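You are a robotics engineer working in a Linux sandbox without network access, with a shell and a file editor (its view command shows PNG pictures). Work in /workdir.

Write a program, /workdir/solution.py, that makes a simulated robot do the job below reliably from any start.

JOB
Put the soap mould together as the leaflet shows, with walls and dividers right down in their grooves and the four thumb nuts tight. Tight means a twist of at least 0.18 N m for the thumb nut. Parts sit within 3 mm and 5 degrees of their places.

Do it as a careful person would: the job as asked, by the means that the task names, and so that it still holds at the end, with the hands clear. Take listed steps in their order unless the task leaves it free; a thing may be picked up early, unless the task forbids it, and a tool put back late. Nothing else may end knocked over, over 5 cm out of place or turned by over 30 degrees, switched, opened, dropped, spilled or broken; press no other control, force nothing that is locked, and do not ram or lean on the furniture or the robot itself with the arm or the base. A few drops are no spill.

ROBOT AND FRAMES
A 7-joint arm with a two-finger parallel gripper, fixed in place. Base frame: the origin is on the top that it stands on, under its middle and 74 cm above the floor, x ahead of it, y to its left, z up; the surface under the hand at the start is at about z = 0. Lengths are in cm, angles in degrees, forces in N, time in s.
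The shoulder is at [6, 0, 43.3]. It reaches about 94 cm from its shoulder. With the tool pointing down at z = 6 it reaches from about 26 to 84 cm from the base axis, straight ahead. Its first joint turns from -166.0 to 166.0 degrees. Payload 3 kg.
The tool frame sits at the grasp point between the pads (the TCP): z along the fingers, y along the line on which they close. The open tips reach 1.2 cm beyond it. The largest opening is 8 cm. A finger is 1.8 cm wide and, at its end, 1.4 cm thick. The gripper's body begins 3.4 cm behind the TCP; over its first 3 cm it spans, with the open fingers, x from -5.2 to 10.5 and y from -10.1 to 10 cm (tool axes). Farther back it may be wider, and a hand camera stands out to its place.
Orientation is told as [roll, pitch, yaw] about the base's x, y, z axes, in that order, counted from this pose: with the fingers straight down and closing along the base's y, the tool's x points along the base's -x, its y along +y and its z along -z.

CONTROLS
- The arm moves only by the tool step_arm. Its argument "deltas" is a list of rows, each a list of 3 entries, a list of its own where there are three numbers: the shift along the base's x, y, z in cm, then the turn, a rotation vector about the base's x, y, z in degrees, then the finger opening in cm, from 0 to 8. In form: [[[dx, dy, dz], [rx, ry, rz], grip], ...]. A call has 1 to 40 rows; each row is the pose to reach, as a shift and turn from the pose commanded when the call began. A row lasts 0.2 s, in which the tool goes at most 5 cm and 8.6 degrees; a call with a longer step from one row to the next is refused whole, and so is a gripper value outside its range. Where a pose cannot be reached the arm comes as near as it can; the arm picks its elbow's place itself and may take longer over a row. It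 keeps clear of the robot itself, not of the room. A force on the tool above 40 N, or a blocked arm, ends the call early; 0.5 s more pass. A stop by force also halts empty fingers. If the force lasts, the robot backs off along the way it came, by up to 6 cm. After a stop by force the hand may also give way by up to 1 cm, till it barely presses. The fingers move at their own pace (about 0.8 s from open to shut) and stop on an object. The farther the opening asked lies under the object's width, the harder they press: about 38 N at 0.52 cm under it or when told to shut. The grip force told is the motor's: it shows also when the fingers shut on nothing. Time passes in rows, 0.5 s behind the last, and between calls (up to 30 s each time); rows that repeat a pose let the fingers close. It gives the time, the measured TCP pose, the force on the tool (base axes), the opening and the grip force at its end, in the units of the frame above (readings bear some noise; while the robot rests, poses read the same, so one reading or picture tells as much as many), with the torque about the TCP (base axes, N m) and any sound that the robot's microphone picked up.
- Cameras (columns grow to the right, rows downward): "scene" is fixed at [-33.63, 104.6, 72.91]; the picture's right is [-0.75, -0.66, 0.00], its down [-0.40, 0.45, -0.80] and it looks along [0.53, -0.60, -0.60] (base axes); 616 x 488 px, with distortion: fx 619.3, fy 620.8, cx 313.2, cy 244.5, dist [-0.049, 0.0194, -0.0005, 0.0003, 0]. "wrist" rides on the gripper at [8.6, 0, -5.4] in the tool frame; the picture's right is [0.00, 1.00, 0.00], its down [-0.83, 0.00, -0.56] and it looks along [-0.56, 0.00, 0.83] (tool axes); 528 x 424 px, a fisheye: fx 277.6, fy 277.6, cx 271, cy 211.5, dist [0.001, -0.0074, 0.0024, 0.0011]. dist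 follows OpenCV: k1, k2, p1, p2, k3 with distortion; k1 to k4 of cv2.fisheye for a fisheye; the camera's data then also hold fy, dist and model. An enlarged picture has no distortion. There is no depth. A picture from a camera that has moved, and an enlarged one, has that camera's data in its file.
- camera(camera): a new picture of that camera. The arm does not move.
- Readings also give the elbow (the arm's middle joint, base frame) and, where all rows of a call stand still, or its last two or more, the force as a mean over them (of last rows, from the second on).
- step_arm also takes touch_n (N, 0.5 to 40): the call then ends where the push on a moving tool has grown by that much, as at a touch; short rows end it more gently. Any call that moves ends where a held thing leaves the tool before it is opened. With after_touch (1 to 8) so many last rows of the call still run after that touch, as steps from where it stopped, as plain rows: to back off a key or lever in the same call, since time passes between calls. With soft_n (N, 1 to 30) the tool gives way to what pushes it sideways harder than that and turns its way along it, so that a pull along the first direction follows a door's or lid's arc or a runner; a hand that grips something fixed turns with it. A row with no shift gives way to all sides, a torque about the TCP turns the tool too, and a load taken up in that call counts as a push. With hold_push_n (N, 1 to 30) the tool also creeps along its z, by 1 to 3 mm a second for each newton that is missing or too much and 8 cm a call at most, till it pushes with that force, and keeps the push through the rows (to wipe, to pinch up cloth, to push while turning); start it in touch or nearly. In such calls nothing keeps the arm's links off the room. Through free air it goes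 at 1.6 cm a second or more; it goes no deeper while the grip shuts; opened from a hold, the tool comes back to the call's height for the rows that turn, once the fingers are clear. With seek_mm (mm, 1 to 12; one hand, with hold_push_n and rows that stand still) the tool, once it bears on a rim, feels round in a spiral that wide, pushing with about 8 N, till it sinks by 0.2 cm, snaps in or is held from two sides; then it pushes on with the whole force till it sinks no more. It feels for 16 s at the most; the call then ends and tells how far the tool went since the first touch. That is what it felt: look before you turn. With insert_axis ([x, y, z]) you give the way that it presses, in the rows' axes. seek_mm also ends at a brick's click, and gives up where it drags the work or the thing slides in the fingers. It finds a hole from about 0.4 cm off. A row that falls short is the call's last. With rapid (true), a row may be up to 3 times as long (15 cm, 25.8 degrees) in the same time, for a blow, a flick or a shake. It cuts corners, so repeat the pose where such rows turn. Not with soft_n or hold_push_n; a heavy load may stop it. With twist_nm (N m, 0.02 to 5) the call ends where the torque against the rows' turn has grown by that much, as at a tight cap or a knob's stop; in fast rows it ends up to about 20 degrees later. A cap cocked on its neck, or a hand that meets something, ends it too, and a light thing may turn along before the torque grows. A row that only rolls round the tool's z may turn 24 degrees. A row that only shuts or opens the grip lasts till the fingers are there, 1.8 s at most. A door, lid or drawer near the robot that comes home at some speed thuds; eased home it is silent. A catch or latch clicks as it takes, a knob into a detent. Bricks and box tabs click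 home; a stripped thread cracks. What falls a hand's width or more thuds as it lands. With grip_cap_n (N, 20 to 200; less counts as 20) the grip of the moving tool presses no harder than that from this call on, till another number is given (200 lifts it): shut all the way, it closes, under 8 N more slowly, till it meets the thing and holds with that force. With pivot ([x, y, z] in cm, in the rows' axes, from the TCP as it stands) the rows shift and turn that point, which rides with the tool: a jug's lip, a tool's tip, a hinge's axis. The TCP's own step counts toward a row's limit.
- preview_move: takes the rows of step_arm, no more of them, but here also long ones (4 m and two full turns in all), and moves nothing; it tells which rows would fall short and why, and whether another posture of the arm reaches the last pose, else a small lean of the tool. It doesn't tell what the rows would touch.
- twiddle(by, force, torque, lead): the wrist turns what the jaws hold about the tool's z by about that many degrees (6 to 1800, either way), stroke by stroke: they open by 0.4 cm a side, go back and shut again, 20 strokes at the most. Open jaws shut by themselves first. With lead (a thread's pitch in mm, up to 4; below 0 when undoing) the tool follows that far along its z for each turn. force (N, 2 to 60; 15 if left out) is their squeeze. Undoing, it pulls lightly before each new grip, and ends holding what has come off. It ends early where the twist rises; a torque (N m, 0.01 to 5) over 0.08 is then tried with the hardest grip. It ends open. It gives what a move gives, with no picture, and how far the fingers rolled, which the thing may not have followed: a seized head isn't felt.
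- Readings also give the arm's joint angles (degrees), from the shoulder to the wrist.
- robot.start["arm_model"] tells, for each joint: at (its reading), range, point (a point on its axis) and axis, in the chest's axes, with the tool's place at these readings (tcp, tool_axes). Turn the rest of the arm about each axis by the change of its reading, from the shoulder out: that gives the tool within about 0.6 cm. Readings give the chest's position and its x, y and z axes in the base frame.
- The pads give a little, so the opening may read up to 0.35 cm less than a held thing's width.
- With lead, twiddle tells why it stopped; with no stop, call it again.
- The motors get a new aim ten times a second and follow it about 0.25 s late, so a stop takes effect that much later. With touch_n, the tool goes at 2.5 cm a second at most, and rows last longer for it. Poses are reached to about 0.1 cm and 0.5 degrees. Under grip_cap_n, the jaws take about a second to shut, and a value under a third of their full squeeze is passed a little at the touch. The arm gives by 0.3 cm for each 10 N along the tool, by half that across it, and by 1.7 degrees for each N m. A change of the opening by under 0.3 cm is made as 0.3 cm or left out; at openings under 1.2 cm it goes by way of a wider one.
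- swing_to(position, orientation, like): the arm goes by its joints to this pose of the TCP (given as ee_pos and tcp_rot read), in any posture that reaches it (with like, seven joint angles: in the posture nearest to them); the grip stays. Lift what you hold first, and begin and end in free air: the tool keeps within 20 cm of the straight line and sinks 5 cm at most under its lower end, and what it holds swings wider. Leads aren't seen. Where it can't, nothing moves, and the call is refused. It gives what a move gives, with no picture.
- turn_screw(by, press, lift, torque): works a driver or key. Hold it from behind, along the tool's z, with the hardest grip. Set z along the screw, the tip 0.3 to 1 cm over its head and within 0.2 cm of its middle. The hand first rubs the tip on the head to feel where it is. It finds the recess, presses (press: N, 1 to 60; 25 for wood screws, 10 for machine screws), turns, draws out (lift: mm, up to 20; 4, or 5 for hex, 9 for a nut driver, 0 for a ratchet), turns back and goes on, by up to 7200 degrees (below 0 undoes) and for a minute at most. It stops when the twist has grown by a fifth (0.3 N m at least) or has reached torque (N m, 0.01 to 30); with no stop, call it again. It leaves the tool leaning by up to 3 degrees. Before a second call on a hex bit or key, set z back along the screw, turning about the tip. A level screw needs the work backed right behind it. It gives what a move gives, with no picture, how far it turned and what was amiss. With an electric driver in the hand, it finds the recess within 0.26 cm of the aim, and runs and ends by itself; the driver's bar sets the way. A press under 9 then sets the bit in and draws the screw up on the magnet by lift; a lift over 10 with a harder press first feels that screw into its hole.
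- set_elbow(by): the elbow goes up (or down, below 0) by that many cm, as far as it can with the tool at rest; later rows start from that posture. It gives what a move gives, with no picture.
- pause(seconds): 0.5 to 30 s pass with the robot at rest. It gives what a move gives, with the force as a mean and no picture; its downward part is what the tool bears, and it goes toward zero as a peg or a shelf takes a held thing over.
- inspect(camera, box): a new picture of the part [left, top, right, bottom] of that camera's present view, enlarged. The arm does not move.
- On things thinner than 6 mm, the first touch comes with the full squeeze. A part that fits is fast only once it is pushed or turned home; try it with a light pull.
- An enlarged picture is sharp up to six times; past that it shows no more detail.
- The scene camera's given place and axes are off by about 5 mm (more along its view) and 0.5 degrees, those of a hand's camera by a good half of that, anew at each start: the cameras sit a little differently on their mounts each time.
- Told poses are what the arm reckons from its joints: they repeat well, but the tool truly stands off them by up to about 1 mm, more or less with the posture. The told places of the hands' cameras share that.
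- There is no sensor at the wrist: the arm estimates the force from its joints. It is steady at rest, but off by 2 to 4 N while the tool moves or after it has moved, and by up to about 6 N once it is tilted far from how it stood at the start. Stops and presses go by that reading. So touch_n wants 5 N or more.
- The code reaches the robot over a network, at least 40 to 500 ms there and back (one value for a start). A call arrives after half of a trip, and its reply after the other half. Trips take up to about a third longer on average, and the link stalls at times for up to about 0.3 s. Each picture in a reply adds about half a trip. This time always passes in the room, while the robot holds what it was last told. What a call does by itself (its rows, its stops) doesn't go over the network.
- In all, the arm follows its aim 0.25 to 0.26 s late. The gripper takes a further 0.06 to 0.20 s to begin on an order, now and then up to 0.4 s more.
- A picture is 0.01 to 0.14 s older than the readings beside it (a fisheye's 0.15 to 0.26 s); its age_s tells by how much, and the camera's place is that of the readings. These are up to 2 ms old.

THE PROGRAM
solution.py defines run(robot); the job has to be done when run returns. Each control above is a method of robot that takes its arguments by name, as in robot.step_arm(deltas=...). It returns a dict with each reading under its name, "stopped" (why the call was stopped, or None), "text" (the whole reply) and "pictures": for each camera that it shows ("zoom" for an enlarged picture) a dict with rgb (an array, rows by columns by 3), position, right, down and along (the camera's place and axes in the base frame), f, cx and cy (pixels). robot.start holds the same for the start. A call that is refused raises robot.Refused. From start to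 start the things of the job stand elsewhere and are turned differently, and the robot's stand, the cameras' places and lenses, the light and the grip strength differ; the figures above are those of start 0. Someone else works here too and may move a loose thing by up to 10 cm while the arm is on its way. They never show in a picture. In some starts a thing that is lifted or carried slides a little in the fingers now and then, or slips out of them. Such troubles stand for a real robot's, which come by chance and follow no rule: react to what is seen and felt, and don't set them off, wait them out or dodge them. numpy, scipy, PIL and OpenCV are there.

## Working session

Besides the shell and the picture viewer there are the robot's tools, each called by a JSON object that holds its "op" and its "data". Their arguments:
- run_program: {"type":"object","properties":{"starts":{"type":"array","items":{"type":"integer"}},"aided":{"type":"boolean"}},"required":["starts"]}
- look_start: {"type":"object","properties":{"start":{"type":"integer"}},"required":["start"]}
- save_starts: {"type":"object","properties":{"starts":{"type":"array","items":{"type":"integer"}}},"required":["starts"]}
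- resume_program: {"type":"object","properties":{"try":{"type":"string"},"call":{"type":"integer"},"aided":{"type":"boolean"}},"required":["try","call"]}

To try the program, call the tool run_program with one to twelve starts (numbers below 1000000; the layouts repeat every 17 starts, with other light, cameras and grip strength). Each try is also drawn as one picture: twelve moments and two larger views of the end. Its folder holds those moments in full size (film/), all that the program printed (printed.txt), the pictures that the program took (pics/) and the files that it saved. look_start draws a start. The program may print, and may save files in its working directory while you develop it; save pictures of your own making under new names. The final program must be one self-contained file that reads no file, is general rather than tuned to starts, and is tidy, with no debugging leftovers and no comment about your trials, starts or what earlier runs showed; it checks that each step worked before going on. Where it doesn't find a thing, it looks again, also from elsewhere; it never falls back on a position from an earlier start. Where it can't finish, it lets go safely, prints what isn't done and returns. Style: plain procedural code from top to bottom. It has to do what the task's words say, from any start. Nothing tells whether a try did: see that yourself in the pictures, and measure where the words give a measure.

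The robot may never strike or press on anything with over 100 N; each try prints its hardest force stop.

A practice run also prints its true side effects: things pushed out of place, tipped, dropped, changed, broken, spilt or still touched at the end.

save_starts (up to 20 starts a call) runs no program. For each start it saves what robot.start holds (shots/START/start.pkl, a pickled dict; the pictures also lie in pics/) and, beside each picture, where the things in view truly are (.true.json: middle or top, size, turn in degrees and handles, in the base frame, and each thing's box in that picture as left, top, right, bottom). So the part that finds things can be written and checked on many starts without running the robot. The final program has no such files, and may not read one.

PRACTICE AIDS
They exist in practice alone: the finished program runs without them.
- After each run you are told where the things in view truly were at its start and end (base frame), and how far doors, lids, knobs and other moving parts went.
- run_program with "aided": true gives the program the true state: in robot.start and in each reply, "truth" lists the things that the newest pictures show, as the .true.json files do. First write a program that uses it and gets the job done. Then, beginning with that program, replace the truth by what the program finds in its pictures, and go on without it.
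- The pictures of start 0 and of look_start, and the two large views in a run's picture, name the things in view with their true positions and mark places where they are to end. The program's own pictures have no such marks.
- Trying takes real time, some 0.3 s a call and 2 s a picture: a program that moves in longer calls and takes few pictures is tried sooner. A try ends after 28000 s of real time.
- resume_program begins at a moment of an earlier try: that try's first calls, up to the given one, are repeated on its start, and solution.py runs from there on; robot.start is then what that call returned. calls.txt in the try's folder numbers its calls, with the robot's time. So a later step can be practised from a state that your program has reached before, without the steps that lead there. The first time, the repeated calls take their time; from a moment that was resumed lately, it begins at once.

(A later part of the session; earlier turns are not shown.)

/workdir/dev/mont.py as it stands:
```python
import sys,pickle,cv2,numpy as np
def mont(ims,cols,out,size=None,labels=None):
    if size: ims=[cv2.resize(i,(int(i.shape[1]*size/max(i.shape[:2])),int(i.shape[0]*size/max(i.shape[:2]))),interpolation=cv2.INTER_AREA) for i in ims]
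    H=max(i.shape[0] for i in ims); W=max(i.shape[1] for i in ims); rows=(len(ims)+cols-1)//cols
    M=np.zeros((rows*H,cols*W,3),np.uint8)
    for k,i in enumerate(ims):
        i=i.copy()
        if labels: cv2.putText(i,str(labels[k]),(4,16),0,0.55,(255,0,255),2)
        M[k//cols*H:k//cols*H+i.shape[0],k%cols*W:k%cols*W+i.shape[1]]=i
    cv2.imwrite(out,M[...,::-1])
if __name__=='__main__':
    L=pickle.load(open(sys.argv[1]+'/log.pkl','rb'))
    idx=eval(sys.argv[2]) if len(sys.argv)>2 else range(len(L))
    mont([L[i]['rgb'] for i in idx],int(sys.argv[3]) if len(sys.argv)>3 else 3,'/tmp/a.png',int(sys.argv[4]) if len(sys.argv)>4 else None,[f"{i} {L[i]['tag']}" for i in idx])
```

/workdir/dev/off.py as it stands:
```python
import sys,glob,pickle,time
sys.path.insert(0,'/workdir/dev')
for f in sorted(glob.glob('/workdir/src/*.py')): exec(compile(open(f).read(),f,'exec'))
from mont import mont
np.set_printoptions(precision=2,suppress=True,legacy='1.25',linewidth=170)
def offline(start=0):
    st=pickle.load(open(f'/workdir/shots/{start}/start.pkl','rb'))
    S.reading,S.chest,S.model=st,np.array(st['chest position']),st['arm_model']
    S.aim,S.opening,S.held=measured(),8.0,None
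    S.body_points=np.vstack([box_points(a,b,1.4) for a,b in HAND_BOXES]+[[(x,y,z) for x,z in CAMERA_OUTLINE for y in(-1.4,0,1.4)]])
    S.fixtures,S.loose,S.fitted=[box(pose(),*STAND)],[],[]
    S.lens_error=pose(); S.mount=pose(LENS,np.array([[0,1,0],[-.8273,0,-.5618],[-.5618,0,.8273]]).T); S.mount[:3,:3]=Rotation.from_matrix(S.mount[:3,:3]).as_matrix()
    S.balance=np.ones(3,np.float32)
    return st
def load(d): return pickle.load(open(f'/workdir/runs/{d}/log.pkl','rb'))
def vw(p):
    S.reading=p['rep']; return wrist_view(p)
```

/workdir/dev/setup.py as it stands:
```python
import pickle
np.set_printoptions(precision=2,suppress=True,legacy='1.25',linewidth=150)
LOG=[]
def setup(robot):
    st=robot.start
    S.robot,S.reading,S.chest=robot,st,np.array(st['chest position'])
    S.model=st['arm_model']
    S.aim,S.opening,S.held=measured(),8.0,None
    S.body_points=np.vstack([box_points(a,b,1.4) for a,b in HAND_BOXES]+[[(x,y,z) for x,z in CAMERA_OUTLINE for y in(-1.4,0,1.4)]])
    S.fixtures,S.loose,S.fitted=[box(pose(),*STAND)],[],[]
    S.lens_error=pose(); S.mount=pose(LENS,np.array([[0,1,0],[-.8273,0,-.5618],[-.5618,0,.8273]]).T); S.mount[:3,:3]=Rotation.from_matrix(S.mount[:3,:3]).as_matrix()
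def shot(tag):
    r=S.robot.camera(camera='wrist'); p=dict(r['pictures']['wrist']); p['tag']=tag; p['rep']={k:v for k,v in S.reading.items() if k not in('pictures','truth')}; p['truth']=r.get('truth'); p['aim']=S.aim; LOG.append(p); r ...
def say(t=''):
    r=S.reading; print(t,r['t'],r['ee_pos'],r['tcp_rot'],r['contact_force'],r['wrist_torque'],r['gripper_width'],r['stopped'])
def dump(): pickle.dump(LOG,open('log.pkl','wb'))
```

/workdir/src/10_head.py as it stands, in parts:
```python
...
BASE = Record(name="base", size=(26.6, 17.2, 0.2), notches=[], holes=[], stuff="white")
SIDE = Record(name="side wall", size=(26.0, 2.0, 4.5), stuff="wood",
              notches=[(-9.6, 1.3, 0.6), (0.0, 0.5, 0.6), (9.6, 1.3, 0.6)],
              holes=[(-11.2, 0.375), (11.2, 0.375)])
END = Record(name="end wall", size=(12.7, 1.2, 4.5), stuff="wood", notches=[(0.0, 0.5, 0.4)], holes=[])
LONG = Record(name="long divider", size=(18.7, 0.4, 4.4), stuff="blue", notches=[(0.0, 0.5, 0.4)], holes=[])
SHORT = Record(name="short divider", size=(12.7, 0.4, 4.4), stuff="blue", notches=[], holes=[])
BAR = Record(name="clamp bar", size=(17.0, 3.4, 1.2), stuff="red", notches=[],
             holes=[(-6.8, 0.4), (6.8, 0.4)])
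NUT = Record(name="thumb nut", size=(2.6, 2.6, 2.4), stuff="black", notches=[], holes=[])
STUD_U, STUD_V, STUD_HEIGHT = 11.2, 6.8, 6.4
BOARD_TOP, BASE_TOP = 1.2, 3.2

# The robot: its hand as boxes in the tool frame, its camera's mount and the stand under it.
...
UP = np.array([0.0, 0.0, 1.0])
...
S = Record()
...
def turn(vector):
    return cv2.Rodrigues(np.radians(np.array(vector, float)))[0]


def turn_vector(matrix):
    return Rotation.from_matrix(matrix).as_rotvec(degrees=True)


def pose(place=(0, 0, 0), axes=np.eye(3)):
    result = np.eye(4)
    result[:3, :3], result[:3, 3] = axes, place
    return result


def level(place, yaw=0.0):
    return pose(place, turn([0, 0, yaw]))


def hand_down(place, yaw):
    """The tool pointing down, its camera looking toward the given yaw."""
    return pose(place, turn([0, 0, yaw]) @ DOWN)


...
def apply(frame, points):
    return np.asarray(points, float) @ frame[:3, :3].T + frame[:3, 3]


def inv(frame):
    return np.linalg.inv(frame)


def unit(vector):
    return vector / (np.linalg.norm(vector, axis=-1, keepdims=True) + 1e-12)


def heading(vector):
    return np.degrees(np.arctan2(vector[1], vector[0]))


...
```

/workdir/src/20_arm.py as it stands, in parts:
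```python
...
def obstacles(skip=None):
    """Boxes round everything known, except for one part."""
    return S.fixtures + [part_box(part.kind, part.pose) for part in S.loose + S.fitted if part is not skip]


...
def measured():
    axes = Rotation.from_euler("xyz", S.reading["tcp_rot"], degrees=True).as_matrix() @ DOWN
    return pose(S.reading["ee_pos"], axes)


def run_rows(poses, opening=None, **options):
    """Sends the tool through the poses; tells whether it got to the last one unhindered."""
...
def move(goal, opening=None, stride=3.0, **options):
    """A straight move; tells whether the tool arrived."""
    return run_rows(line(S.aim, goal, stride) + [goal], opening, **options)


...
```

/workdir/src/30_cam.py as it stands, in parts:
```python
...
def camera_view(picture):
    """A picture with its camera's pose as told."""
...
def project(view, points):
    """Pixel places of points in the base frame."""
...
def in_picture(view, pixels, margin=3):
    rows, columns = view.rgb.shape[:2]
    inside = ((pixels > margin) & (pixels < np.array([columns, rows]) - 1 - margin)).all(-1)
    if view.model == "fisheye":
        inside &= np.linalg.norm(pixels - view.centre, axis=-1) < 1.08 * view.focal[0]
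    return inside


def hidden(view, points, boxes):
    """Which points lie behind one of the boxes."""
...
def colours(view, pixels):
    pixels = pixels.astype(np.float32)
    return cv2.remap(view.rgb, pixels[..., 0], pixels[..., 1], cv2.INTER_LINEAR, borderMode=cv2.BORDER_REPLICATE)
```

```bash
cd /workdir && cat > src/40_see.py <<'E'
# ---------------------------------------------------------------- fitting a part's edges to pictures

def prism_edges(corners, top, bottom, gap, closed=True):
    """Points on a prism's edges, as rows of place, direction and the two faces' normals."""
    corners = np.c_[corners, np.zeros(len(corners))]
    sides = list(zip(corners, np.roll(corners, -1, 0)))[:None if closed else -1]
    normals = [np.cross(unit(b - a), UP) for a, b in sides]
    rows = []
    for index, (a, b) in enumerate(sides):
        length = np.linalg.norm(b - a)
        count = int(np.ceil(length / gap)) if length > 3.5 or length < 0.35 else max(3, int(2 * length / gap))
        for share in (np.arange(count) + 1) / (count + 1):
            rows.append([a + (b - a) * share + top * UP, unit(b - a), UP, normals[index]])
            if bottom is not None:
                rows.append([a + (b - a) * share + bottom * UP, unit(b - a), -UP, normals[index]])
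        if bottom is not None:
            for height in np.linspace(top, bottom, int((top - bottom) / gap) + 4)[1:-1]:
                rows.append([a + height * UP, UP, normals[index - 1], normals[index]])
    return np.array(rows)


def ring(radius, count=24, middle=0.0):
    angles = np.arange(count) * 2 * np.pi / count
    return np.c_[middle + radius * np.cos(angles), radius * np.sin(angles)]


def edges_of(kind):
    """A kind's edge points, and which of them show even where both of their faces are in view."""
    if not hasattr(kind, "edges"):
        x, y, height = kind.size[0] / 2, kind.size[1] / 2, kind.size[2]
        pale = kind.stuff in ("white", "wood")
        if kind is NUT:
            rows = prism_edges(ring(KNOB_RADIUS), 0, -KNOB_HEIGHT, 0.4)
        else:
            rows = prism_edges([(-x, -y), (x, -y), (x, y), (-x, y)], 0, None if pale else -height, 0.45)
        marks = [np.zeros((0, 4, 3))]
        for place, width, depth in kind.notches:
            on_rim = (rows[:, 0, 2] == 0) & (rows[:, 0, 1] > y - depth - 0.01)
            rows = rows[~(on_rim & (abs(rows[:, 0, 0] - place) < width / 2 + 0.1))]
            a, b = place + width / 2, place - width / 2
            notch = prism_edges([(a, y), (a, y - depth), (b, y - depth), (b, y)], 0, None, 0.3, False)
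            marks.append(notch[notch[:, 0, 1] > 0.01 - y])
        marks += [prism_edges(ring(radius, 10, place)[::-1], 0, None, 0.4) for place, radius in kind.holes]
        kind.edges = np.concatenate([rows] + marks)
        kind.marks = np.arange(len(kind.edges)) >= len(rows)
        kind.plain = kind.marks | pale
    return kind.edges, kind.plain


def visible_edges(view, kind, frame, blockers):
    """The edge points that a view shows, as rows of place, direction and outward direction."""
    rows, plain = edges_of(kind)
    toward = apply(inv(frame), view.pose[:3, 3]) - rows[:, 0]
    first, second = (rows[:, 2] * toward).sum(1) > 0, (rows[:, 3] * toward).sum(1) > 0
    rows = np.stack([rows[:, 0], rows[:, 1], np.where(first[:, None], rows[:, 3], rows[:, 2])], 1)
    rows = rows[np.where(plain, first, first != second)]
    places = apply(frame, rows[:, 0] + 0.1 * rows[:, 2]) + 0.12 * UP
    return rows[in_picture(view, project(view, places), 5) & ~hidden(view, places, view.hand + blockers)]


def contrast(view, kind, frames, blockers=(), step=0.16):
    """For each of several poses, how well the part's stuff lies inside its outline and not outside."""
    rows = visible_edges(view, kind, frames[len(frames) // 2], list(blockers))[::2]
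    if len(rows) < 5:
        return np.zeros(len(frames))
    frames = np.array(frames)
    inner, outer = [colours(view, project(view, (rows[:, 0] + sign * step * rows[:, 2]) @
                                          frames[:, :3, :3].transpose(0, 2, 1) + frames[:, None, :3, 3]))
                    for sign in (-1, 1)]
    rise = (inner - outer) @ LIKENESS[kind.stuff] / (inner.mean(-1) + outer.mean(-1) + 20)
    return np.clip(rise / 0.1, -0.5, 1).mean(1)


def find_edges(view, kind, frame, rows, reach):
    """Looks across each edge point for the edge; gives its pixel, the normal and whether it was found."""
    places = apply(frame, rows[:, 0])
    pixels = project(view, places)
    along = unit(project(view, apply(frame, rows[:, 0] + 0.02 * rows[:, 1])) - pixels)
    normal = along[:, ::-1] * [1, -1]
    normal *= np.sign(((project(view, apply(frame, rows[:, 0] + 0.02 * rows[:, 2])) - pixels) * normal).sum(1))[:, None]
    scale = view.focal[0] / np.linalg.norm(places - view.pose[:3, 3], axis=1)
    widths = np.clip(reach * scale, 2.0, 25.0)[:, None]
    steps = np.arange(-np.ceil(widths.max()) - 3, np.ceil(widths.max()) + 3.1, 0.5)
    strip = sum(colours(view, (pixels + side * along)[:, None] + steps[:, None] * normal[:, None])
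                for side in (-1.3, 0, 1.3)) / 3
    slope = ndimage.gaussian_filter1d(strip, 2.0, axis=1, order=1)
    falling = ndimage.gaussian_filter1d(strip @ LIKENESS[kind.stuff], 2.6, axis=1, order=1) < 0
    strength = np.linalg.norm(slope, axis=2)
    relative = strength / (ndimage.gaussian_filter1d(strip.mean(2), 4.0, axis=1) + 15)
    peak = (strength >= ndimage.maximum_filter1d(strength, 5, axis=1)) & falling & (relative > 0.014)
    merit = peak * (abs(steps) <= widths) * np.sqrt(np.minimum(relative, 0.12)) * np.exp(-(steps / widths) ** 2)
    best, each = np.clip(merit.argmax(1), 1, len(steps) - 2), np.arange(len(rows))
    before, at, after = (strength[each, best + k] for k in (-1, 0, 1))
    offset = steps[best] + 0.25 * np.clip((before - after) / (before - 2 * at + after - 1e-9), -1, 1)
    return pixels + offset[:, None] * normal, normal, merit.max(1) > 0, scale


def nudged(frame, change):
    return frame @ pose(change[:3], turn(change[3:]))


def misfit(view, frame, rows, sighting):
    pixels, normal, found, _ = sighting
    return ((project(view, apply(frame, rows[:, 0])) - pixels) * normal).sum(1) * found


def fit(views, kind, guess, leeway, blockers=(), reaches=(0.5, 0.25, 0.12, 0.1)):
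    """Fits a part's pose to its edges; gives the pose and the share of edge points that agree.

    The leeway tells how far the guess may be off along and about the part's own axes.
    """
    leeway, change, agree = np.array(leeway, float), np.zeros(6), []
    for reach in reaches:
        frame = nudged(guess, change * leeway)
        shown = [(view, visible_edges(view, kind, frame, list(blockers))) for view in views]
        seen = [(view, rows, find_edges(view, kind, frame, rows, reach)) for view, rows in shown if len(rows) > 3]
        if not seen:
            return guess, 0.0
        slack = np.concatenate([np.maximum(0.5, 0.2 * reach * sighting[3]) for _, _, sighting in seen])

        def errors(trial):
            off = np.concatenate([misfit(view, nudged(guess, trial * leeway), rows, sighting)
                                  for view, rows, sighting in seen]) / slack
            return np.r_[np.sign(off) * np.sqrt(np.log1p(off ** 2)), 1.5 * trial]

        change = least_squares(errors, change, method="lm", max_nfev=70).x
        agree = [sighting[2] & (abs(misfit(view, nudged(guess, change * leeway), rows, sighting))
                                < 0.7 + 0.03 * sighting[3]) for view, rows, sighting in seen]
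    agree = np.concatenate(agree)
    return nudged(guess, change * leeway), agree.sum() / max(len(agree), 20)


def settle(views, kind, guess, spans, blockers=()):
    """The pose of most contrast on a grid of changes about a guess; spans are (reach, step) for each axis."""
    grids = [np.arange(-reach, reach + 1e-6, step) for reach, step in spans]
    frames = [nudged(guess, np.array(change)) for change in itertools.product(*grids)]
    return frames[int(np.argmax(sum(contrast(view, kind, frames, blockers) for view in views)))]


# ---------------------------------------------------------------- finding things anywhere in a picture

def plan_view(view, middle, radius, grain, blockers=()):
    """The picture laid out on the level plane through a point, and where it shows that plane."""
    steps = np.arange(-radius, radius + 1e-6, grain)
    points = np.stack([*np.meshgrid(steps, steps), np.zeros((len(steps),) * 2)], -1) + middle
    pixels = project(view, points)
    valid = in_picture(view, pixels)
    coarse = hidden(view, points[::3, ::3], view.hand + list(blockers))
    valid &= ~np.repeat(np.repeat(coarse, 3, 0), 3, 1)[:len(steps), :len(steps)]
    return colours(view, pixels), valid, points


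def aim_point(view, height):
    """Where the camera's view meets a level plane, no farther out than it stands above it."""
    ahead, drop = view.pose[:3, 2], view.pose[2, 3] - height
    reach = drop * ahead[:2] / max(-ahead[2], 0.3) * (0.35 if view.model == "fisheye" else 1.0)
    return np.array([*(view.pose[:2, 3] + reach), height])


def strips(view, kind, top, blockers=(), radius=33.0, grain=0.2):
    """Level poses at which a strip of the kind's length, width and stuff stands out, the best first."""
    middle = aim_point(view, top)
    flat, valid, _ = plan_view(view, middle, radius, grain, blockers)
    layers = np.dstack([flat @ LIKENESS[kind.stuff].astype(np.float32), flat.mean(2), valid]).astype(np.float32)
    size, centre = len(layers), (len(layers) - 1) / 2
    length, width = (int(round(side / grain)) | 1 for side in kind.size[:2])
    aside = int(round((kind.size[1] / 2 + (0.9 if kind is BAR else 0.4)) / grain))
    beyond, found = length // 2 + 7, []
    for angle in np.arange(0, 180, 2.0 if kind.size[1] < 3 else 4.0):
        spin = cv2.getRotationMatrix2D((centre, centre), angle, 1)
        turned = cv2.blur(cv2.warpAffine(layers, spin, (size, size)), (3, 1))
        inside = cv2.blur(turned, (1, max(1, width - 2)))
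        flanks = np.maximum(np.roll(turned[..., 0], aside, 0), np.roll(turned[..., 0], -aside, 0))
        shown = np.roll(turned[..., 2], aside, 0) * np.roll(turned[..., 2], -aside, 0) > 0.9
        ridge = np.clip((inside[..., 0] - flanks) / (0.14 * inside[..., 1] + 2), 0, 1)
        ridge *= shown & (inside[..., 0] > LEAST[kind.stuff] * inside[..., 1])
        more = cv2.blur(np.where(shown, ridge, np.float32(0.4)), (9, 1))
        score = cv2.blur(ridge, (length, 1)) - 0.4 * (np.roll(more, beyond, 1) + np.roll(more, -beyond, 1))
        for _ in range(3):
            row, column = np.unravel_index(score.argmax(), score.shape)
            if score[row, column] < 0.5:
                break
            place = (cv2.invertAffineTransform(spin) @ [column, row, 1] - centre) * grain
            found.append((float(score[row, column]), level(middle + [*place, 0], angle)))
            score[max(0, row - width - 4):row + width + 4, max(0, column - length):column + length] = 0
    best = []
    for score, frame in sorted(found, key=lambda item: -item[0]):
        if not any(overlap(kind, frame, kind, other) for _, other in best):
            best.append((score, frame))
    return best[:3]


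def overlap(kind, frame, other_kind, other_frame):
    """Whether two parts, seen from above, lie for a good part in the same place."""
    spine = np.outer(np.linspace(-0.5, 0.5, 9), [kind.size[0] - 1, 0, 0])
    local = apply(inv(other_frame) @ frame, spine)
    return (abs(local[:, :2]) < np.array(other_kind.size[:2]) / 2 + 0.8).all(1).mean() > 0.3


def dark_spots(view, top, blockers):
    """Places where a black thing of a nut's size stands out, each with a score."""
    flat, valid, points = plan_view(view, aim_point(view, top), 32.0, 0.2, blockers)
    shade = np.log(cv2.GaussianBlur(flat, (0, 0), 1.0)[..., 0] + 10)
    inside = cv2.GaussianBlur(shade, (0, 0), 2.5)
    around = np.sort([np.roll(shade, offset.astype(int), (0, 1)) for offset in np.round(ring(10.5, 16))], 0)
    tint = cv2.GaussianBlur(flat[..., 0] - flat[..., 2], (0, 0), 2.0)
    score = (around[3:10].mean(0) - inside) * (abs(tint) < 11) * ndimage.binary_erosion(valid, iterations=8)
    peaks = (score > 0.3) & (score == ndimage.maximum_filter(score, 19))
    return list(zip(score[peaks], points[peaks]))
E
python3 - <<'E'
import re
p='/workdir/src/10_head.py'; s=open(p).read()
s=s.replace('''BOARD_TOP, BASE_TOP = 1.2, 3.2
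''','''KNOB_RADIUS, KNOB_HEIGHT, COLLAR_RADIUS = 1.27, 1.25, 0.85
BOARD_TOP, BASE_TOP = 1.2, 3.2

# Colour weights that are higher on a stuff than round it, and their least sum for each unit of brightness.
LIKENESS = {"white": np.array([0, 0, 1.0]), "wood": np.array([0, 1.0, -1.0]), "blue": np.array([-1.0, 0, 1.0]),
            "red": np.array([1.0, -1.7, 0]), "black": np.array([-1.0, 0, 0])}
LEAST = {"white": 0.75, "wood": 0.15, "blue": 0.15, "red": -0.05}
''')
open(p,'w').write(s)
E
cat > dev/t6.py <<'E'
exec(open('/workdir/dev/off.py').read())
offline()
for s in eval(sys.argv[1]):
    L=load(f'010_start{s}')
    for i,p in enumerate(L):
        if p['tag'] not in('wide','wing','bar') and i>0: continue
        v=vw(p); out=[]; t0=time.time()
        for kind,top in((BASE,3.2),(SIDE,5.7),(END,5.7),(LONG,5.6),(SHORT,5.6),(BAR,2.2)):
            for sc,F in strips(v,kind,top):
                ts=[t for t in p['truth'] if t['name'].endswith(kind.name)]
                d=min([np.linalg.norm(F[:2,3]-t['centre'][:2]) for t in ts]+[99])
                G,q=fit([v],kind,F,[.5,.5,.1,.1,.1,2])
                out.append(f"{kind.name[:3]} {sc:.2f}/{q:.2f}"+(f" ok{d:.1f}" if d<2 else f" BAD{F[:2,3].round()}"))
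        sp=[]
        for sc,P in dark_spots(v,2.4,[]):
            d=min([np.linalg.norm(P[:2]-t['centre'][:2]) for t in p['truth'] if t['name']=='thumb nut']+[99])
            sp.append(f"{sc:.2f}"+("" if d<2 else f"BAD{P[:2].round()}"))
        print(s,i,p['tag'],f'{time.time()-t0:.1f}s',' | '.join(out),'  NUTS',*sp)
E
python3 dev/t6.py "(3,6,10,14)"
```

```text
3 0 cal 2.5s bas 1.00/0.98 ok0.1 | bas 0.73/0.19 BAD[38. 64.] | sid 0.94/0.78 ok0.2 | sid 0.94/0.99 ok0.4 | sid 0.57/0.51 BAD[43. 35.] | end 0.98/0.88 ok0.1 | end 0.96/0.99 ok0.6 | lon 0.70/0.67 BAD[38.  5.] | lon 0.51/0.89 ok0.1 | sho 1.00/1.00 ok0.5 | sho 0.78/0.49 BAD[37. 66.] | cla 0.95/0.49 BAD[38. 17.] | cla 0.71/0.35 BAD[33. 10.]   NUTS 0.61BAD[29.  6.] 0.77BAD[32.  6.] 0.79BAD[36.  6.] 0.69BAD[24. 16.] 0.59BAD[28. 18.] 0.78BAD[21. 18.] 0.77BAD[25. 26.] 0.59BAD[53. 44.] 0.62BAD[55. 47.] 0.89BAD[26. 66.] 0.96BAD[43. 66.]
3 3 wide 1.9s bas 0.99/0.97 ok0.2 | bas 0.51/0.24 BAD[29. 67.] | sid 0.82/0.36 BAD[42. 36.] | sid 0.63/0.54 BAD[30. 55.] | sid 0.60/0.58 BAD[30. 16.] | end 0.97/0.86 ok0.2 | end 0.92/0.99 ok0.6 | end 0.64/0.61 BAD[15. 39.] | lon 0.92/0.83 ok0.1 | lon 0.68/0.44 BAD[37.  5.] | sho 0.99/0.70 ok0.5 | sho 0.82/0.86 BAD[37. 66.] | sho 0.51/0.40 BAD[26. 67.] | cla 0.91/0.56 BAD[24. 40.] | cla 0.71/0.57 BAD[33. 17.] | cla 0.63/0.32 BAD[35. 10.]   NUTS 0.52BAD[14.  6.] 0.46BAD[32.  6.] 0.65BAD[36.  6.] 0.78BAD[29.  6.] 0.48BAD[14. 18.] 0.48BAD[14. 22.] 0.47BAD[14. 29.] 1.04 0.64BAD[25. 33.] 0.65 0.65 0.44 0.86BAD[25. 46.] 0.33BAD[40. 66.] 1.11BAD[25. 66.] 0.95BAD[43. 66.]
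3 4 wing 1.9s bas 0.98/0.65 ok1.9 | bas 0.77/0.15 BAD[33. 87.] | sid 0.92/0.77 ok0.2 | sid 0.51/0.19 BAD[35. 61.] | end 0.98/0.88 ok0.4 | lon 1.00/0.85 ok0.2 | sho 0.98/0.59 BAD[32. 66.] | cla 1.00/0.25 ok0.9 | cla 0.58/0.38 BAD[29. 56.]   NUTS 1.17 0.90 0.63BAD[53. 42.] 1.06 0.57BAD[55. 46.] 0.89BAD[32. 50.] 0.54BAD[26. 51.] 0.94BAD[30. 56.] 0.83BAD[26. 57.] 0.96BAD[31. 62.] 0.87BAD[39. 62.] 0.57BAD[42. 67.] 0.41BAD[26. 67.] 0.44BAD[29. 67.] 0.41BAD[25. 72.] 0.40BAD[29. 73.] 0.53BAD[39. 76.]
3 5 bar 1.7s bas 0.53/0.16 BAD[30. 89.] | end 0.60/0.29 BAD[48. 96.] | lon 1.00/0.54 ok0.1 | sho 0.86/0.44 BAD[37. 67.] | cla 0.99/0.44 ok0.4   NUTS 1.21BAD[34. 62.] 1.26BAD[37. 62.] 0.75BAD[29. 67.] 0.73BAD[33. 67.] 0.83BAD[36. 67.] 0.87BAD[40. 67.] 0.45BAD[29. 74.] 0.47BAD[34. 75.] 0.65BAD[39. 77.] 0.98BAD[ 7. 96.] 0.62BAD[ 2. 96.] 0.74BAD[47. 96.] 1.55BAD[15. 97.] 1.06BAD[ 7. 98.]
3 6 bar 1.8s bas 0.51/0.36 BAD[ 30. -15.] | sid 0.57/0.95 ok0.9 | sid 0.53/0.32 BAD[29. 12.] | end 1.00/1.00 ok0.7 | end 0.50/0.42 BAD[36.  7.] | lon 0.68/0.54 BAD[37.  6.] | sho 0.99/0.80 ok0.3 | cla 1.00/0.39 ok0.3 | cla 0.68/0.36 BAD[36. 12.]   NUTS 0.51BAD[47. -4.] 0.44BAD[42. -3.] 0.44BAD[37. -3.] 0.34BAD[32.  5.] 0.64BAD[40.  6.] 1.07BAD[27.  7.] 0.53BAD[38. 10.] 0.47BAD[40. 10.] 0.50BAD[32. 11.] 0.92BAD[51. 15.] 0.31BAD[15. 18.] 0.57BAD[56. 21.]
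6 0 cal 1.8s bas 0.82/0.97 ok1.1 | bas 0.73/0.23 BAD[43.  7.] | bas 0.65/0.26 BAD[42. 55.] | sid 0.62/0.98 ok1.3 | end 0.95/1.00 ok1.2 | lon 0.63/0.22 BAD[68. 33.] | sho 0.92/0.37 ok1.8 | cla 0.92/0.28 BAD[57. 35.] | cla 0.76/0.60 BAD[65. 32.]   NUTS 1.80 1.27 1.53 1.57 0.90BAD[59. 22.] 0.92BAD[56. 23.] 0.68BAD[57. 43.] 0.73BAD[28. 53.] 0.52BAD[36. 64.]
6 3 wide 2.2s bas 1.00/0.98 ok1.7 | bas 0.51/0.19 BAD[ 6. 29.] | sid 0.77/0.49 BAD[40. 41.] | sid 0.66/0.56 BAD[59. 29.] | sid 0.62/0.60 BAD[21. 29.] | end 0.95/0.95 ok1.0 | end 0.89/0.84 ok1.2 | end 0.80/0.21 BAD[71. 35.] | lon 0.88/0.72 BAD[10. 33.] | lon 0.67/0.49 BAD[70. 30.] | sho 0.98/0.70 ok1.5 | sho 0.76/0.73 BAD[10. 36.] | sho 0.53/0.37 BAD[70. 28.] | cla 0.86/0.52 BAD[58. 27.] | cla 0.81/0.51 BAD[36. 24.] | cla 0.74/0.37 BAD[65. 32.]   NUTS 0.39BAD[14.  4.] 0.90 0.91 0.33BAD[14. 14.] 0.58 0.30BAD[ 9. 22.] 0.71BAD[22. 23.] 0.82BAD[30. 24.] 0.71BAD[11. 25.] 0.81BAD[16. 28.] 0.65BAD[69. 28.] 0.46BAD[69. 32.] 0.78BAD[69. 36.] 0.38BAD[ 9. 43.]
6 4 wing 1.8s bas 1.00/0.99 ok1.2 | sid 0.95/0.76 ok0.7 | sid 0.88/0.36 BAD[35. 41.] | end 0.95/0.86 ok1.2 | lon 1.00/0.82 ok1.1 | sho 0.89/0.67 BAD[ 9. 31.] | cla 0.95/0.63 ok1.6   NUTS 1.86 0.55BAD[ 6. 20.] 1.63BAD[19. 21.] 0.44BAD[ 9. 25.] 1.00BAD[13. 28.] 0.99BAD[26. 29.] 0.36BAD[ 4. 31.] 0.79BAD[13. 37.] 1.01BAD[26. 38.] 0.56BAD[ 9. 39.] 1.06BAD[19. 40.]
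6 5 wing 3.0s bas 1.00/0.99 ok1.5 | bas 0.53/0.19 BAD[44. 60.] | sid 0.96/1.00 ok1.2 | sid 0.64/0.44 BAD[44. 42.] | end 0.99/1.00 ok1.3 | end 0.64/0.33 BAD[59. 36.] | lon 0.68/0.66 BAD[70. 30.] | sho 1.00/0.88 ok1.3 | cla 0.95/0.40 ok0.7 | cla 0.85/0.34 BAD[61. 31.] | cla 0.65/0.48 BAD[54. 34.]   NUTS 1.13 0.31BAD[60. 28.] 0.36BAD[60. 31.] 0.42BAD[69. 31.] 0.44BAD[80. 33.] 0.32BAD[66. 34.] 0.73BAD[54. 35.] 0.38BAD[60. 36.] 0.49BAD[69. 36.] 0.70BAD[54. 38.] 0.42BAD[60. 39.]
6 6 bar 3.0s bas 0.79/0.27 BAD[-13.  32.] | bas 0.55/0.13 BAD[30. 30.] | sid 0.77/0.49 BAD[20. 31.] | sid 0.53/0.32 BAD[14. 31.] | end 0.97/0.83 ok1.2 | end 0.80/0.39 BAD[ 9. 39.] | end 0.61/0.33 BAD[20. 37.] | lon 0.82/0.66 ok0.9 | sho 0.94/0.55 BAD[ 8. 38.] | cla 0.99/0.79 ok0.9 | cla 0.86/0.36 BAD[20. 30.] | cla 0.66/0.40 BAD[13. 33.]   NUTS 1.14BAD[17. 14.] 1.18BAD[29. 14.] 0.41BAD[-25.  15.] 0.63BAD[-23.  18.] 0.64BAD[18. 24.] 1.25BAD[ 8. 29.] 0.97BAD[14. 30.] 1.58BAD[25. 31.] 0.60BAD[18. 32.] 0.94BAD[13. 32.] 1.09BAD[ 8. 33.] 0.67BAD[13. 37.] 0.67BAD[-25.  38.] 1.01BAD[-21.  39.] 0.61BAD[18. 40.] 1.21BAD[ 8. 40.] 1.30BAD[13. 41.] 0.43BAD[ 2. 42.] 0.96BAD[-29.  42.] 0.62BAD[18. 43.] 0.71BAD[-26.  43.] 1.74BAD[ 8. 44.] 0.95BAD[-27.  48.] 0.39BAD[-22.  57.]
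6 7 bar 2.7s bas 0.67/0.23 BAD[88. 33.] | lon 0.67/0.70 BAD[69. 31.] | sho 0.98/0.95 ok1.1 | cla 0.92/0.40 BAD[80. 31.]   NUTS 0.43BAD[73. 30.] 0.35BAD[65. 32.] 0.54BAD[78. 33.] 0.36BAD[68. 37.] 0.54BAD[65. 37.]
10 0 cal 3.2s bas 1.00/0.99 ok0.2 | bas 0.63/0.18 BAD[39. 64.] | sid 0.94/0.75 ok0.5 | sid 0.94/0.99 ok0.2 | sid 0.51/0.40 BAD[43. 35.] | end 0.97/0.86 ok0.5 | end 0.95/1.00 ok0.4 | lon 0.66/0.51 BAD[34.  6.] | sho 0.97/0.84 ok0.8 | sho 0.71/0.82 BAD[38. 67.] | cla 0.99/0.54 BAD[38. 17.] | cla 0.75/0.29 BAD[37. 10.] | cla 0.57/0.47 BAD[24. 30.]   NUTS 0.52BAD[40.  6.] 0.77BAD[32.  6.] 0.88BAD[36.  6.] 0.71BAD[28.  6.] 0.68BAD[24. 18.] 0.69BAD[21. 19.] 0.58BAD[29. 19.] 0.67BAD[25. 26.] 0.47BAD[53. 45.] 0.70BAD[55. 47.] 1.02BAD[26. 66.] 0.84BAD[43. 66.]
10 3 wide 3.0s bas 1.00/0.98 ok0.2 | sid 0.78/0.37 BAD[42. 37.] | sid 0.62/0.58 BAD[30. 17.] | sid 0.60/0.59 BAD[29. 55.] | end 0.97/0.86 ok0.4 | end 0.91/0.92 ok0.3 | lon 0.77/0.76 ok0.3 | lon 0.61/0.47 BAD[31.  6.] | sho 0.90/0.73 ok0.9 | sho 0.89/0.55 BAD[32. 67.] | cla 0.92/0.45 BAD[24. 41.] | cla 0.82/0.42 BAD[33. 18.] | cla 0.71/0.37 BAD[32. 11.]   NUTS 0.50BAD[14.  6.] 0.43BAD[28.  6.] 0.63BAD[32.  6.] 0.77BAD[36.  6.] 0.46BAD[14. 18.] 0.41BAD[14. 22.] 1.12 1.05 0.90 0.75BAD[25. 41.] 1.07 0.84BAD[25. 46.] 1.16BAD[26. 66.] 0.83BAD[43. 67.]
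10 4 wing 3.3s bas 0.98/0.49 ok1.4 | bas 0.83/0.14 BAD[33. 87.] | bas 0.56/0.15 BAD[59. 45.] | sid 0.90/0.80 ok0.2 | sid 0.60/0.33 BAD[43. 32.] | sid 0.51/0.21 BAD[38. 61.] | end 0.96/1.00 ok0.4 | lon 1.00/0.75 ok0.3 | sho 1.00/0.47 BAD[33. 67.] | cla 1.00/0.40 ok0.1 | cla 0.59/0.24 BAD[29. 57.] | cla 0.51/0.38 BAD[24. 41.]   NUTS 1.30 0.52BAD[52. 43.] 0.52BAD[54. 46.] 0.86BAD[31. 50.] 0.80BAD[21. 57.] 0.91BAD[30. 57.] 0.78BAD[25. 57.] 0.72BAD[38. 63.] 0.53BAD[42. 67.] 0.34BAD[29. 68.] 0.43BAD[26. 68.] 0.48BAD[39. 72.] 0.46BAD[34. 73.] 0.37BAD[30. 75.]
10 5 bar 2.6s bas 0.53/0.16 BAD[38. 89.] | end 0.57/0.43 BAD[63. 74.] | lon 1.00/0.70 ok0.5 | sho 0.91/0.65 BAD[36. 66.] | cla 1.00/0.72 ok0.4   NUTS 1.20BAD[37. 62.] 1.22BAD[34. 62.] 0.38BAD[26. 66.] 0.66BAD[35. 67.] 0.65BAD[40. 67.] 0.33BAD[29. 68.] 0.40BAD[35. 73.] 0.39BAD[30. 74.] 0.49BAD[26. 75.] 0.49BAD[27. 78.] 1.42BAD[16. 97.] 0.57BAD[48. 97.] 0.74BAD[56. 97.] 0.92BAD[ 7. 98.]
10 6 bar 2.6s bas 0.60/0.04 BAD[64. 21.] | lon 0.68/0.51 BAD[32.  5.] | sho 1.00/0.78 ok0.1 | cla 1.00/0.53 ok0.3   NUTS 0.43BAD[ 33. -14.] 0.34BAD[  9. -10.] 0.42BAD[35. -9.] 0.48BAD[36. -5.] 0.60BAD[20. -5.] 0.42BAD[31. -5.] 0.34BAD[12.  5.] 0.50BAD[32.  5.] 0.76BAD[37.  5.] 0.61BAD[40.  5.] 1.01BAD[27.  8.]
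14 0 cal 2.7s bas 1.00/0.99 ok0.3 | bas 0.83/0.18 BAD[39. 63.] | sid 0.95/0.99 ok0.2 | sid 0.93/0.78 ok0.3 | sid 0.65/0.42 BAD[43. 34.] | end 0.97/0.88 ok0.5 | end 0.95/1.00 ok0.2 | end 0.51/0.25 BAD[29. 17.] | lon 0.67/0.52 BAD[34.  6.] | lon 0.54/0.91 ok0.8 | sho 0.98/0.86 ok0.3 | sho 0.77/0.83 BAD[37. 66.] | cla 0.65/0.43 BAD[32. 10.]   NUTS 0.52BAD[40.  6.] 0.87BAD[32.  6.] 0.99BAD[36.  6.] 0.66BAD[29.  6.] 0.78BAD[22. 18.] 0.62BAD[27. 19.] 0.71BAD[49. 21.] 0.70BAD[25. 26.] 1.13BAD[58. 29.] 0.96BAD[50. 30.] 0.41BAD[25. 31.] 0.45BAD[61. 31.] 0.42BAD[25. 33.] 0.40BAD[61. 34.] 0.43BAD[25. 37.] 0.50BAD[56. 43.] 0.57BAD[53. 44.] 0.53BAD[54. 46.] 0.79BAD[26. 65.] 0.82BAD[44. 66.]
14 3 wide 2.1s bas 1.00/0.99 ok0.2 | bas 0.61/0.21 BAD[32. 61.] | sid 0.82/0.41 BAD[42. 36.] | sid 0.63/0.58 BAD[31. 55.] | sid 0.61/0.58 BAD[30. 17.] | end 0.94/0.87 ok0.5 | end 0.88/0.87 ok0.0 | lon 0.90/0.72 ok1.0 | lon 0.67/0.50 BAD[31.  6.] | sho 0.98/0.80 ok0.4 | sho 0.79/0.69 BAD[31. 66.] | sho 0.54/0.20 BAD[29.  5.]   NUTS 0.52BAD[15.  6.] 0.75BAD[32.  6.] 0.67BAD[36.  6.] 0.88BAD[29.  6.] 0.42BAD[14. 18.] 0.55 0.82 0.87BAD[49. 30.] 0.69BAD[25. 36.] 1.11 0.73BAD[25. 41.] 0.90BAD[25. 46.] 1.27 0.91BAD[26. 65.] 0.70BAD[43. 66.]
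14 4 wing 2.4s bas 0.98/0.54 ok1.9 | bas 0.74/0.15 BAD[33. 87.] | bas 0.55/0.15 BAD[60. 46.] | sid 0.91/0.78 ok0.3 | sid 0.56/0.35 BAD[43. 31.] | end 0.98/0.91 ok0.4 | lon 1.00/0.83 ok0.3 | sho 0.95/0.74 BAD[37. 66.] | cla 1.00/0.85 ok0.4   NUTS 0.57BAD[56. 39.] 0.56BAD[53. 43.] 0.44BAD[55. 47.] 0.91BAD[37. 50.] 0.88BAD[39. 50.] 0.89BAD[32. 50.] 0.59BAD[26. 51.] 0.93BAD[35. 56.] 0.73BAD[22. 57.] 0.87BAD[29. 57.] 0.94BAD[38. 57.] 0.95BAD[51. 58.] 0.83BAD[31. 62.] 0.73BAD[39. 62.] 0.43BAD[26. 67.] 0.56BAD[42. 67.] 0.46BAD[40. 67.] 0.45BAD[29. 68.] 0.41BAD[38. 76.]
14 5 bar 2.1s bas 0.52/0.14 BAD[37. 89.] | end 0.64/0.37 BAD[63. 74.] | end 0.60/0.25 BAD[49. 96.] | lon 1.00/0.66 ok0.3 | sho 0.97/0.58 BAD[31. 66.] | sho 0.59/0.15 BAD[63. 73.] | cla 0.89/0.64 ok0.3   NUTS 0.97BAD[51. 58.] 1.17BAD[38. 62.] 1.19BAD[35. 62.] 0.35BAD[26. 66.] 0.71BAD[36. 67.] 0.42BAD[29. 67.] 0.35BAD[33. 67.] 0.63BAD[40. 67.] 0.56BAD[43. 67.] 0.65BAD[32. 70.] 0.34BAD[35. 73.] 0.41BAD[30. 74.] 0.43BAD[38. 76.] 0.48BAD[39. 81.] 0.99BAD[47. 95.] 0.77BAD[55. 95.] 1.43BAD[16. 96.] 0.92BAD[ 8. 97.] 0.32BAD[35. 98.]
```

```bash
cd /workdir && cat >> src/40_see.py <<'E'


def calibrate(views, guess):
    """Fits the wrist camera's mounting error and the base's pose to views of the base from several sides."""
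    leeway, change = np.array([0.4, 0.4, 0.4, 0.5, 0.5, 0.5, 2, 2, 3]), np.zeros(9)

    def place(trial):
        S.lens_error = nudged(pose(), (trial * leeway)[:6])
        for view in views:
            view.pose = view.told @ S.lens_error
        return guess @ level([*(trial * leeway)[6:8], 0], trial[8] * leeway[8])

    def errors(trial):
        frame = place(trial)
        off = np.concatenate([misfit(view, frame, rows, sighting) for view, rows, sighting in seen]) / slack
        return np.r_[np.sign(off) * np.sqrt(np.log1p(off ** 2)), trial]

    for reach in (1.5, 0.8, 0.3, 0.15, 0.12):
        frame, slack = place(change), max(0.4, 3 * reach)
        shown = [(view, visible_edges(view, BASE, frame, obstacles())) for view in views]
        seen = [(view, rows, find_edges(view, BASE, frame, rows, reach)) for view, rows in shown if len(rows) > 3]
        change = least_squares(errors, change, method="lm", max_nfev=100).x
    return fit(views, BASE, place(change), ON_FLAT, obstacles(), (0.12,))
E
sed -i 's/^BOARD_TOP, BASE_TOP = 1.2, 3.2/BOARD_TOP, BASE_TOP = 1.2, 3.2\nON_FLAT = (0.3, 0.3, 0.003, 0.01, 0.01, 1.5)/' src/10_head.py
cat > dev/t7.py <<'E'
exec(open('/workdir/dev/off.py').read())
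ms=[]
for s in list(range(17))+[17,23,31,40,57,1006,5003]:
    st=offline(s); m=inv(S.mount)@inv(measured())@camera_view(st['pictures']['wrist']).told; ms.append(np.r_[m[:3,3],turn_vector(m[:3,:3])])
print('mount',np.mean(ms,0).round(3),np.std(ms,0).round(3))
np.set_printoptions(precision=3)
for s in (1,3):
    offline(s); L=load(f'010_start{s}'); V=[vw(p) for p in L if p['tag'] in('cal','wide')]
    F=strips(V[0],BASE,3.2)[0][1]; F,q=calibrate(V,F)
    print(s,'base',F[:3,3],heading(F[:,0]).round(2),round(q,2),'lens',S.lens_error[:3,3],turn_vector(S.lens_error[:3,:3]))
    L=load(f'012_start{s}')
    K={k.name:k for k in(SIDE,END,LONG,SHORT)}
    for i,p in enumerate(L):
        tag,name=p['tag'].split(' ',1)
        if tag not in('over','grip','hover','after'): continue
        kind=K[name]; v=vw(p)
        t=min([t for t in p['truth'] if t['name']==name],key=lambda t:np.linalg.norm(np.array(t['centre'][:2])-v.tool[:2,3]))
        T=level([*t['centre'][:2],t['centre'][2]+kind.size[2]/2],t['yaw'])
        t0=time.time()
        G,q=fit([v],kind,nudged(T,np.array([.1,.1,.1,0,0,.5])),[.3,.3,.3,.01,1,1.5])
        d=inv(T)@G
        if s==1 or tag=='after': print('  ',p['tag'].ljust(20),d[:3,3].round(2),turn_vector(d[:3,:3])[1:].round(2),round(q,2),f'{time.time()-t0:.2f}s')
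E
python3 dev/t7.py
```

```text
mount [ 0.02 -0.01 -0.02 -0.02 -0.01  0.  ] [0.03 0.06 0.04 0.06 0.05 0.05]
1 base [34.417 31.024  3.2  ] 90.14 0.97 lens [-0.253 -0.039  0.48 ] [-0.082 -0.355 -0.329]
   over side wall       [ 0.07 -0.02 -0.04] [-0.22  0.05] 0.98 0.03s
   grip side wall       [ 0.02  0.02 -0.04] [-0.43 -0.03] 0.82 0.02s
   hover side wall      [ 0.02  0.11 -0.01] [-0.29  0.02] 0.78 0.02s
   after side wall      [ 0.06  0.1  -0.06] [-0.19  0.13] 0.95 0.03s
   over side wall       [-0.03  0.04 -0.  ] [0.09 0.05] 1.0 0.04s
   grip side wall       [0.02 0.03 0.05] [ 0.34 -0.07] 0.82 0.06s
   hover side wall      [-0.05 -0.03  0.04] [-0.05 -0.21] 0.78 0.06s
   after side wall      [ 0.01 -0.08 -0.11] [0.26 0.15] 0.95 0.05s
   over end wall        [ 0.05 -0.07 -0.1 ] [-0.08 -0.01] 0.87 0.02s
   grip end wall        [ 0.05 -0.13 -0.06] [0.62 0.12] 0.67 0.03s
   hover end wall       [ 0.15 -0.09 -0.05] [ 0.05 -0.05] 0.77 0.02s
   after end wall       [-0.02 -0.07 -0.18] [-0.55 -0.19] 1.0 0.04s
   over end wall        [-0.01  0.13 -0.09] [0.45 0.02] 0.99 0.05s
   grip end wall        [-0.01  0.21 -0.04] [-0.62  0.16] 0.67 0.05s
   hover end wall       [ 0.02  0.13 -0.03] [-0.47 -0.02] 0.61 0.05s
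   after end wall       [-0.05  0.08 -0.21] [ 0.23 -0.08] 1.0 0.02s
   over long divider    [ 0.03  0.08 -0.14] [ 0.42 -0.14] 0.91 0.03s
   grip long divider    [-0.02  0.16 -0.01] [0.25 0.13] 0.68 0.04s
   hover long divider   [ 0.06  0.09 -0.04] [-0.08  0.1 ] 0.87 0.07s
   after long divider   [ 0.09  0.11 -0.04] [-1.34  0.01] 0.98 0.04s
   over short divider   [ 0.06  0.12 -0.1 ] [0.88 0.28] 0.97 0.05s
   grip short divider   [-0.01  0.09  0.06] [0.24 0.1 ] 0.94 0.06s
   hover short divider  [-0.04  0.16 -0.  ] [-1.55  0.01] 0.95 0.08s
   after short divider  [0.08 0.06 0.11] [ 0.89 -0.03] 0.91 0.06s
3 base [34.425 36.137  3.2  ] 90.1 0.98 lens [ 0.009 -0.091  0.312] [0.049 0.328 0.068]
   after side wall      [ 0.14  0.02 -0.03] [-0.25  0.19] 0.96 0.05s
   after side wall      [-0.11 -0.03 -0.05] [0.21 0.11] 0.97 0.05s
   after end wall       [-0.04 -0.09 -0.17] [-0.12 -0.2 ] 1.0 0.05s
   after end wall       [ 0.06  0.14 -0.21] [-0.18 -0.15] 0.96 0.05s
   after long divider   [0.08 0.03 0.07] [-0.9  -0.15] 1.0 0.05s
   after short divider  [-0.18  0.14  0.12] [-0.54 -0.13] 0.85 0.06s
```

```bash
cd /workdir && cat > dev/t8.py <<'E'
exec(open('/workdir/dev/off.py').read())
for s in (1,3):
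    offline(s); L=load(f'010_start{s}'); V=[vw(p) for p in L if p['tag'] in('cal','wide')]
    F=strips(V[0],BASE,3.2)[0][1]; F,q=calibrate(V,F)
    print([fit([v],BASE,F,(.3,.3,.3,.01,.01,1))[0][:3,3].round(3) for v in V])
    L=load(f'012_start{s}')
    K={k.name:k for k in(SIDE,END,LONG,SHORT)}
    for i,p in enumerate(L):
        tag,name=p['tag'].split(' ',1)
        if tag not in('lifted','hover'): continue
        kind=K[name]; v=vw(p)
        t=min([t for t in p['truth'] if t['name']==name],key=lambda t:np.linalg.norm(np.array(t['centre'][:2])-v.tool[:2,3]))
        T=level([*t['centre'][:2],t['centre'][2]+kind.size[2]/2],t['yaw'])
        G,q=fit([v],kind,T,[.3,.3,.3,.01,1,1.5])
        d=inv(v.tool)@G; e=inv(v.tool)@T; a=inv(p['aim'])@v.tool
        print('  ',p['tag'].ljust(20),d[:3,3].round(2),'true',e[:3,3].round(2),'yaw,pitch',(np.degrees(d[1:3,0]*np.sign(d[0,0]))).round(2),round(q,2),'told-aim',a[:3,3].round(2))
E
python3 dev/t8.py
```

```text
[array([34.43, 31.03,  3.19]), array([34.43, 31.05,  3.2 ]), array([34.42, 31.02,  3.23]), array([34.32, 31.02,  3.24])]
   lifted side wall     [-3.03  0.06 -1.56] true [-3.06  0.05 -1.55] yaw,pitch [0.04 0.31] 0.75 told-aim [ 0.06 -0.04  0.  ]
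   hover side wall      [-3.03  0.05 -1.56] true [-3.01 -0.06 -1.58] yaw,pitch [0.07 0.32] 0.8 told-aim [ 0.01 -0.04  0.02]
   lifted side wall     [-2.99  0.06 -1.58] true [-3.03  0.09 -1.51] yaw,pitch [-0.01  0.22] 0.93 told-aim [ 0.03  0.01 -0.03]
   hover side wall      [-3.    0.05 -1.58] true [-2.94  0.01 -1.53] yaw,pitch [0.1  0.17] 0.79 told-aim [-0.05 -0.01 -0.03]
   lifted end wall      [-0.1   0.06  0.61] true [-0.   -0.03  0.59] yaw,pitch [-0.02 -0.35] 0.79 told-aim [ 0.    0.03 -0.04]
   hover end wall       [0.14 0.05 0.57] true [-0.01 -0.03  0.51] yaw,pitch [0.08 0.2 ] 0.74 told-aim [0.01 0.03 0.04]
   lifted end wall      [-0.03  0.06 -1.57] true [-0.09 -0.05 -1.55] yaw,pitch [0.11 0.2 ] 0.79 told-aim [-0.01  0.05 -0.  ]
   hover end wall       [-0.03  0.06 -1.59] true [-0.02 -0.07 -1.62] yaw,pitch [0.07 0.54] 0.61 told-aim [ 0.02  0.07 -0.03]
   lifted long divider  [-1.3   0.03 -1.59] true [-1.28 -0.07 -1.61] yaw,pitch [ 0.15 -0.07] 0.88 told-aim [-0.02  0.06  0.01]
   hover long divider   [-1.3   0.08 -1.53] true [-1.24 -0.01 -1.58] yaw,pitch [-0.19 -0.06] 0.87 told-aim [ 0.04  0.01 -0.02]
   lifted short divider [ 1.84  0.05 -1.68] true [ 1.82 -0.09 -1.6 ] yaw,pitch [0.09 2.25] 0.92 told-aim [ 0.04 -0.    0.01]
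   hover short divider  [ 1.82  0.05 -1.56] true [ 1.77 -0.11 -1.58] yaw,pitch [0.15 1.82] 0.95 told-aim [-0.01  0.01 -0.01]
[array([34.42, 36.14,  3.19]), array([34.43, 36.13,  3.2 ]), array([34.42, 36.13,  3.2 ]), array([34.42, 36.14,  3.21])]
   lifted side wall     [-3.03  0.03 -1.59] true [-2.98  0.1  -1.54] yaw,pitch [0.04 0.02] 0.75 told-aim [-0.01 -0.09 -0.01]
   hover side wall      [-3.03  0.04 -1.6 ] true [-2.91  0.   -1.61] yaw,pitch [-0.    0.02] 0.74 told-aim [ 0.01 -0.01 -0.03]
   lifted side wall     [-3.01  0.03 -1.6 ] true [-2.95  0.13 -1.5 ] yaw,pitch [0.03 0.02] 0.89 told-aim [-0.05 -0.05 -0.04]
   hover side wall      [-3.01  0.05 -1.59] true [-2.88 -0.07 -1.51] yaw,pitch [-0.06 -0.02] 0.75 told-aim [-0.02  0.06 -0.03]
   lifted end wall      [-0.    0.03 -1.59] true [-0.05 -0.09 -1.63] yaw,pitch [0.21 0.38] 0.49 told-aim [ 0.06 -0.   -0.02]
   hover end wall       [ 0.22  0.04 -1.67] true [-0.04 -0.03 -1.63] yaw,pitch [0.03 1.11] 0.62 told-aim [ 0.05  0.03 -0.02]
   lifted end wall      [-0.02  0.06 -1.58] true [-0.07 -0.11 -1.54] yaw,pitch [-0.24  0.73] 0.73 told-aim [ 0.08  0.01 -0.01]
   hover end wall       [-0.11  0.06 -1.55] true [-0.04 -0.12 -1.57] yaw,pitch [-0.22  0.67] 0.62 told-aim [0.05 0.02 0.02]
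   lifted long divider  [-1.32  0.04 -1.58] true [-1.32 -0.05 -1.56] yaw,pitch [0.03 0.27] 0.86 told-aim [ 0.02  0.06 -0.04]
   hover long divider   [-1.32  0.04 -1.57] true [-1.17 -0.05 -1.61] yaw,pitch [-0.01  0.58] 0.95 told-aim [-0.03  0.05  0.  ]
   lifted short divider [ 1.74  0.04 -1.43] true [ 1.74 -0.06 -1.61] yaw,pitch [ 0.05 -0.42] 0.96 told-aim [0.1  0.06 0.01]
   hover short divider  [ 1.74  0.04 -1.55] true [ 1.77 -0.06 -1.56] yaw,pitch [ 0.04 -0.04] 0.96 told-aim [ 0.08  0.06 -0.05]
```

```bash
cd /workdir && grep -n -E "^(19[0-9]|20[0-9]|21[0-9]) " runs/011_start1/calls.txt | cut -d: -f2 | tr '\n' ';'; python3 - <<'E'
p='/workdir/dev/setup.py'; s=open(p).read()
s=s.replace("S.model=st['arm_model']","S.model=st['arm_model'] if 'arm_model' in st else MODEL")
import pickle
m=pickle.load(open('/workdir/shots/1/start.pkl','rb'))['arm_model']
import numpy as np, json
s="MODEL="+json.dumps({k:np.array(v).tolist() for k,v in m.items()})+"\n"+s
open(p,'w').write(s)
E
cat > dev/e9.py <<'E'
def run(robot):
    setup(robot); S.opening=0.0; say('start')
    stud=np.array([41.3,19.8,0])
    def g(dx,dy,z): return hand_down(stud+[dx,dy,z],60)
    for dx,dy in ((.12,0),(0,.2),(-.3,0),(0,-.45),(0,0)):
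        move(g(dx,dy,12.5)); move(g(dx,dy,11.2),stride=.1,touch_n=5); say(f'touch {dx} {dy}')
    for dx,dy in ((.25,0),):
        move(g(dx,dy,12.5)); move(g(dx,dy,11.2),stride=.1,touch_n=5); say('touch')
        run_rows([S.aim]*3,hold_push_n=8,seek_mm=4); print(S.reading['text'][-300:]); say('seek')
    dx,dy=0,.2
    move(g(dx,dy,12.5)); move(g(dx,dy,11.2),stride=.1,touch_n=5); say('touch')
    S.reading=robot.twiddle(by=360,lead=1.0,torque=.25); say('tw'); S.aim=measured(); S.opening=S.reading['gripper_width']
    p=shot('a'); print([t for t in p['truth'] if t['name'] in('thumb nut','mould base')])
    S.reading=robot.twiddle(by=720,lead=1.0,torque=.25); say('tw'); S.aim=measured()
    p=shot('a'); print([t for t in p['truth'] if t['name'] in('thumb nut','mould base')])
    dump()
E
cat src/10_head.py src/20_arm.py src/30_cam.py dev/setup.py dev/e9.py > solution.py
```

```text
190 277.0 s step_arm;191 280.2 s swing_to;192 281.5 s step_arm;193 281.8 s camera;194 284.1 s step_arm;195 284.4 s camera;196 349.0 s twiddle;197 349.3 s camera;198 412.5 s twiddle;199 412.8 s camera;200 448.8 s twiddle;201 449.1 s camera;202 450.4 s step_arm;203 451.8 s step_arm;204 452.0 s camera;205 453.3 s step_arm;206 457.0 s swing_to;207 457.3 s camera;208 459.2 s step_arm;209 461.4 s step_arm;210 461.7 s camera;211 463.2 s step_arm;212 463.5 s camera;213 465.6 s step_arm;214 469.4 s swing_to;215 470.8 s step_arm;216 471.1 s camera;217 473.3 s step_arm;218 473.6 s camera;219 537.9 s twiddle;
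```

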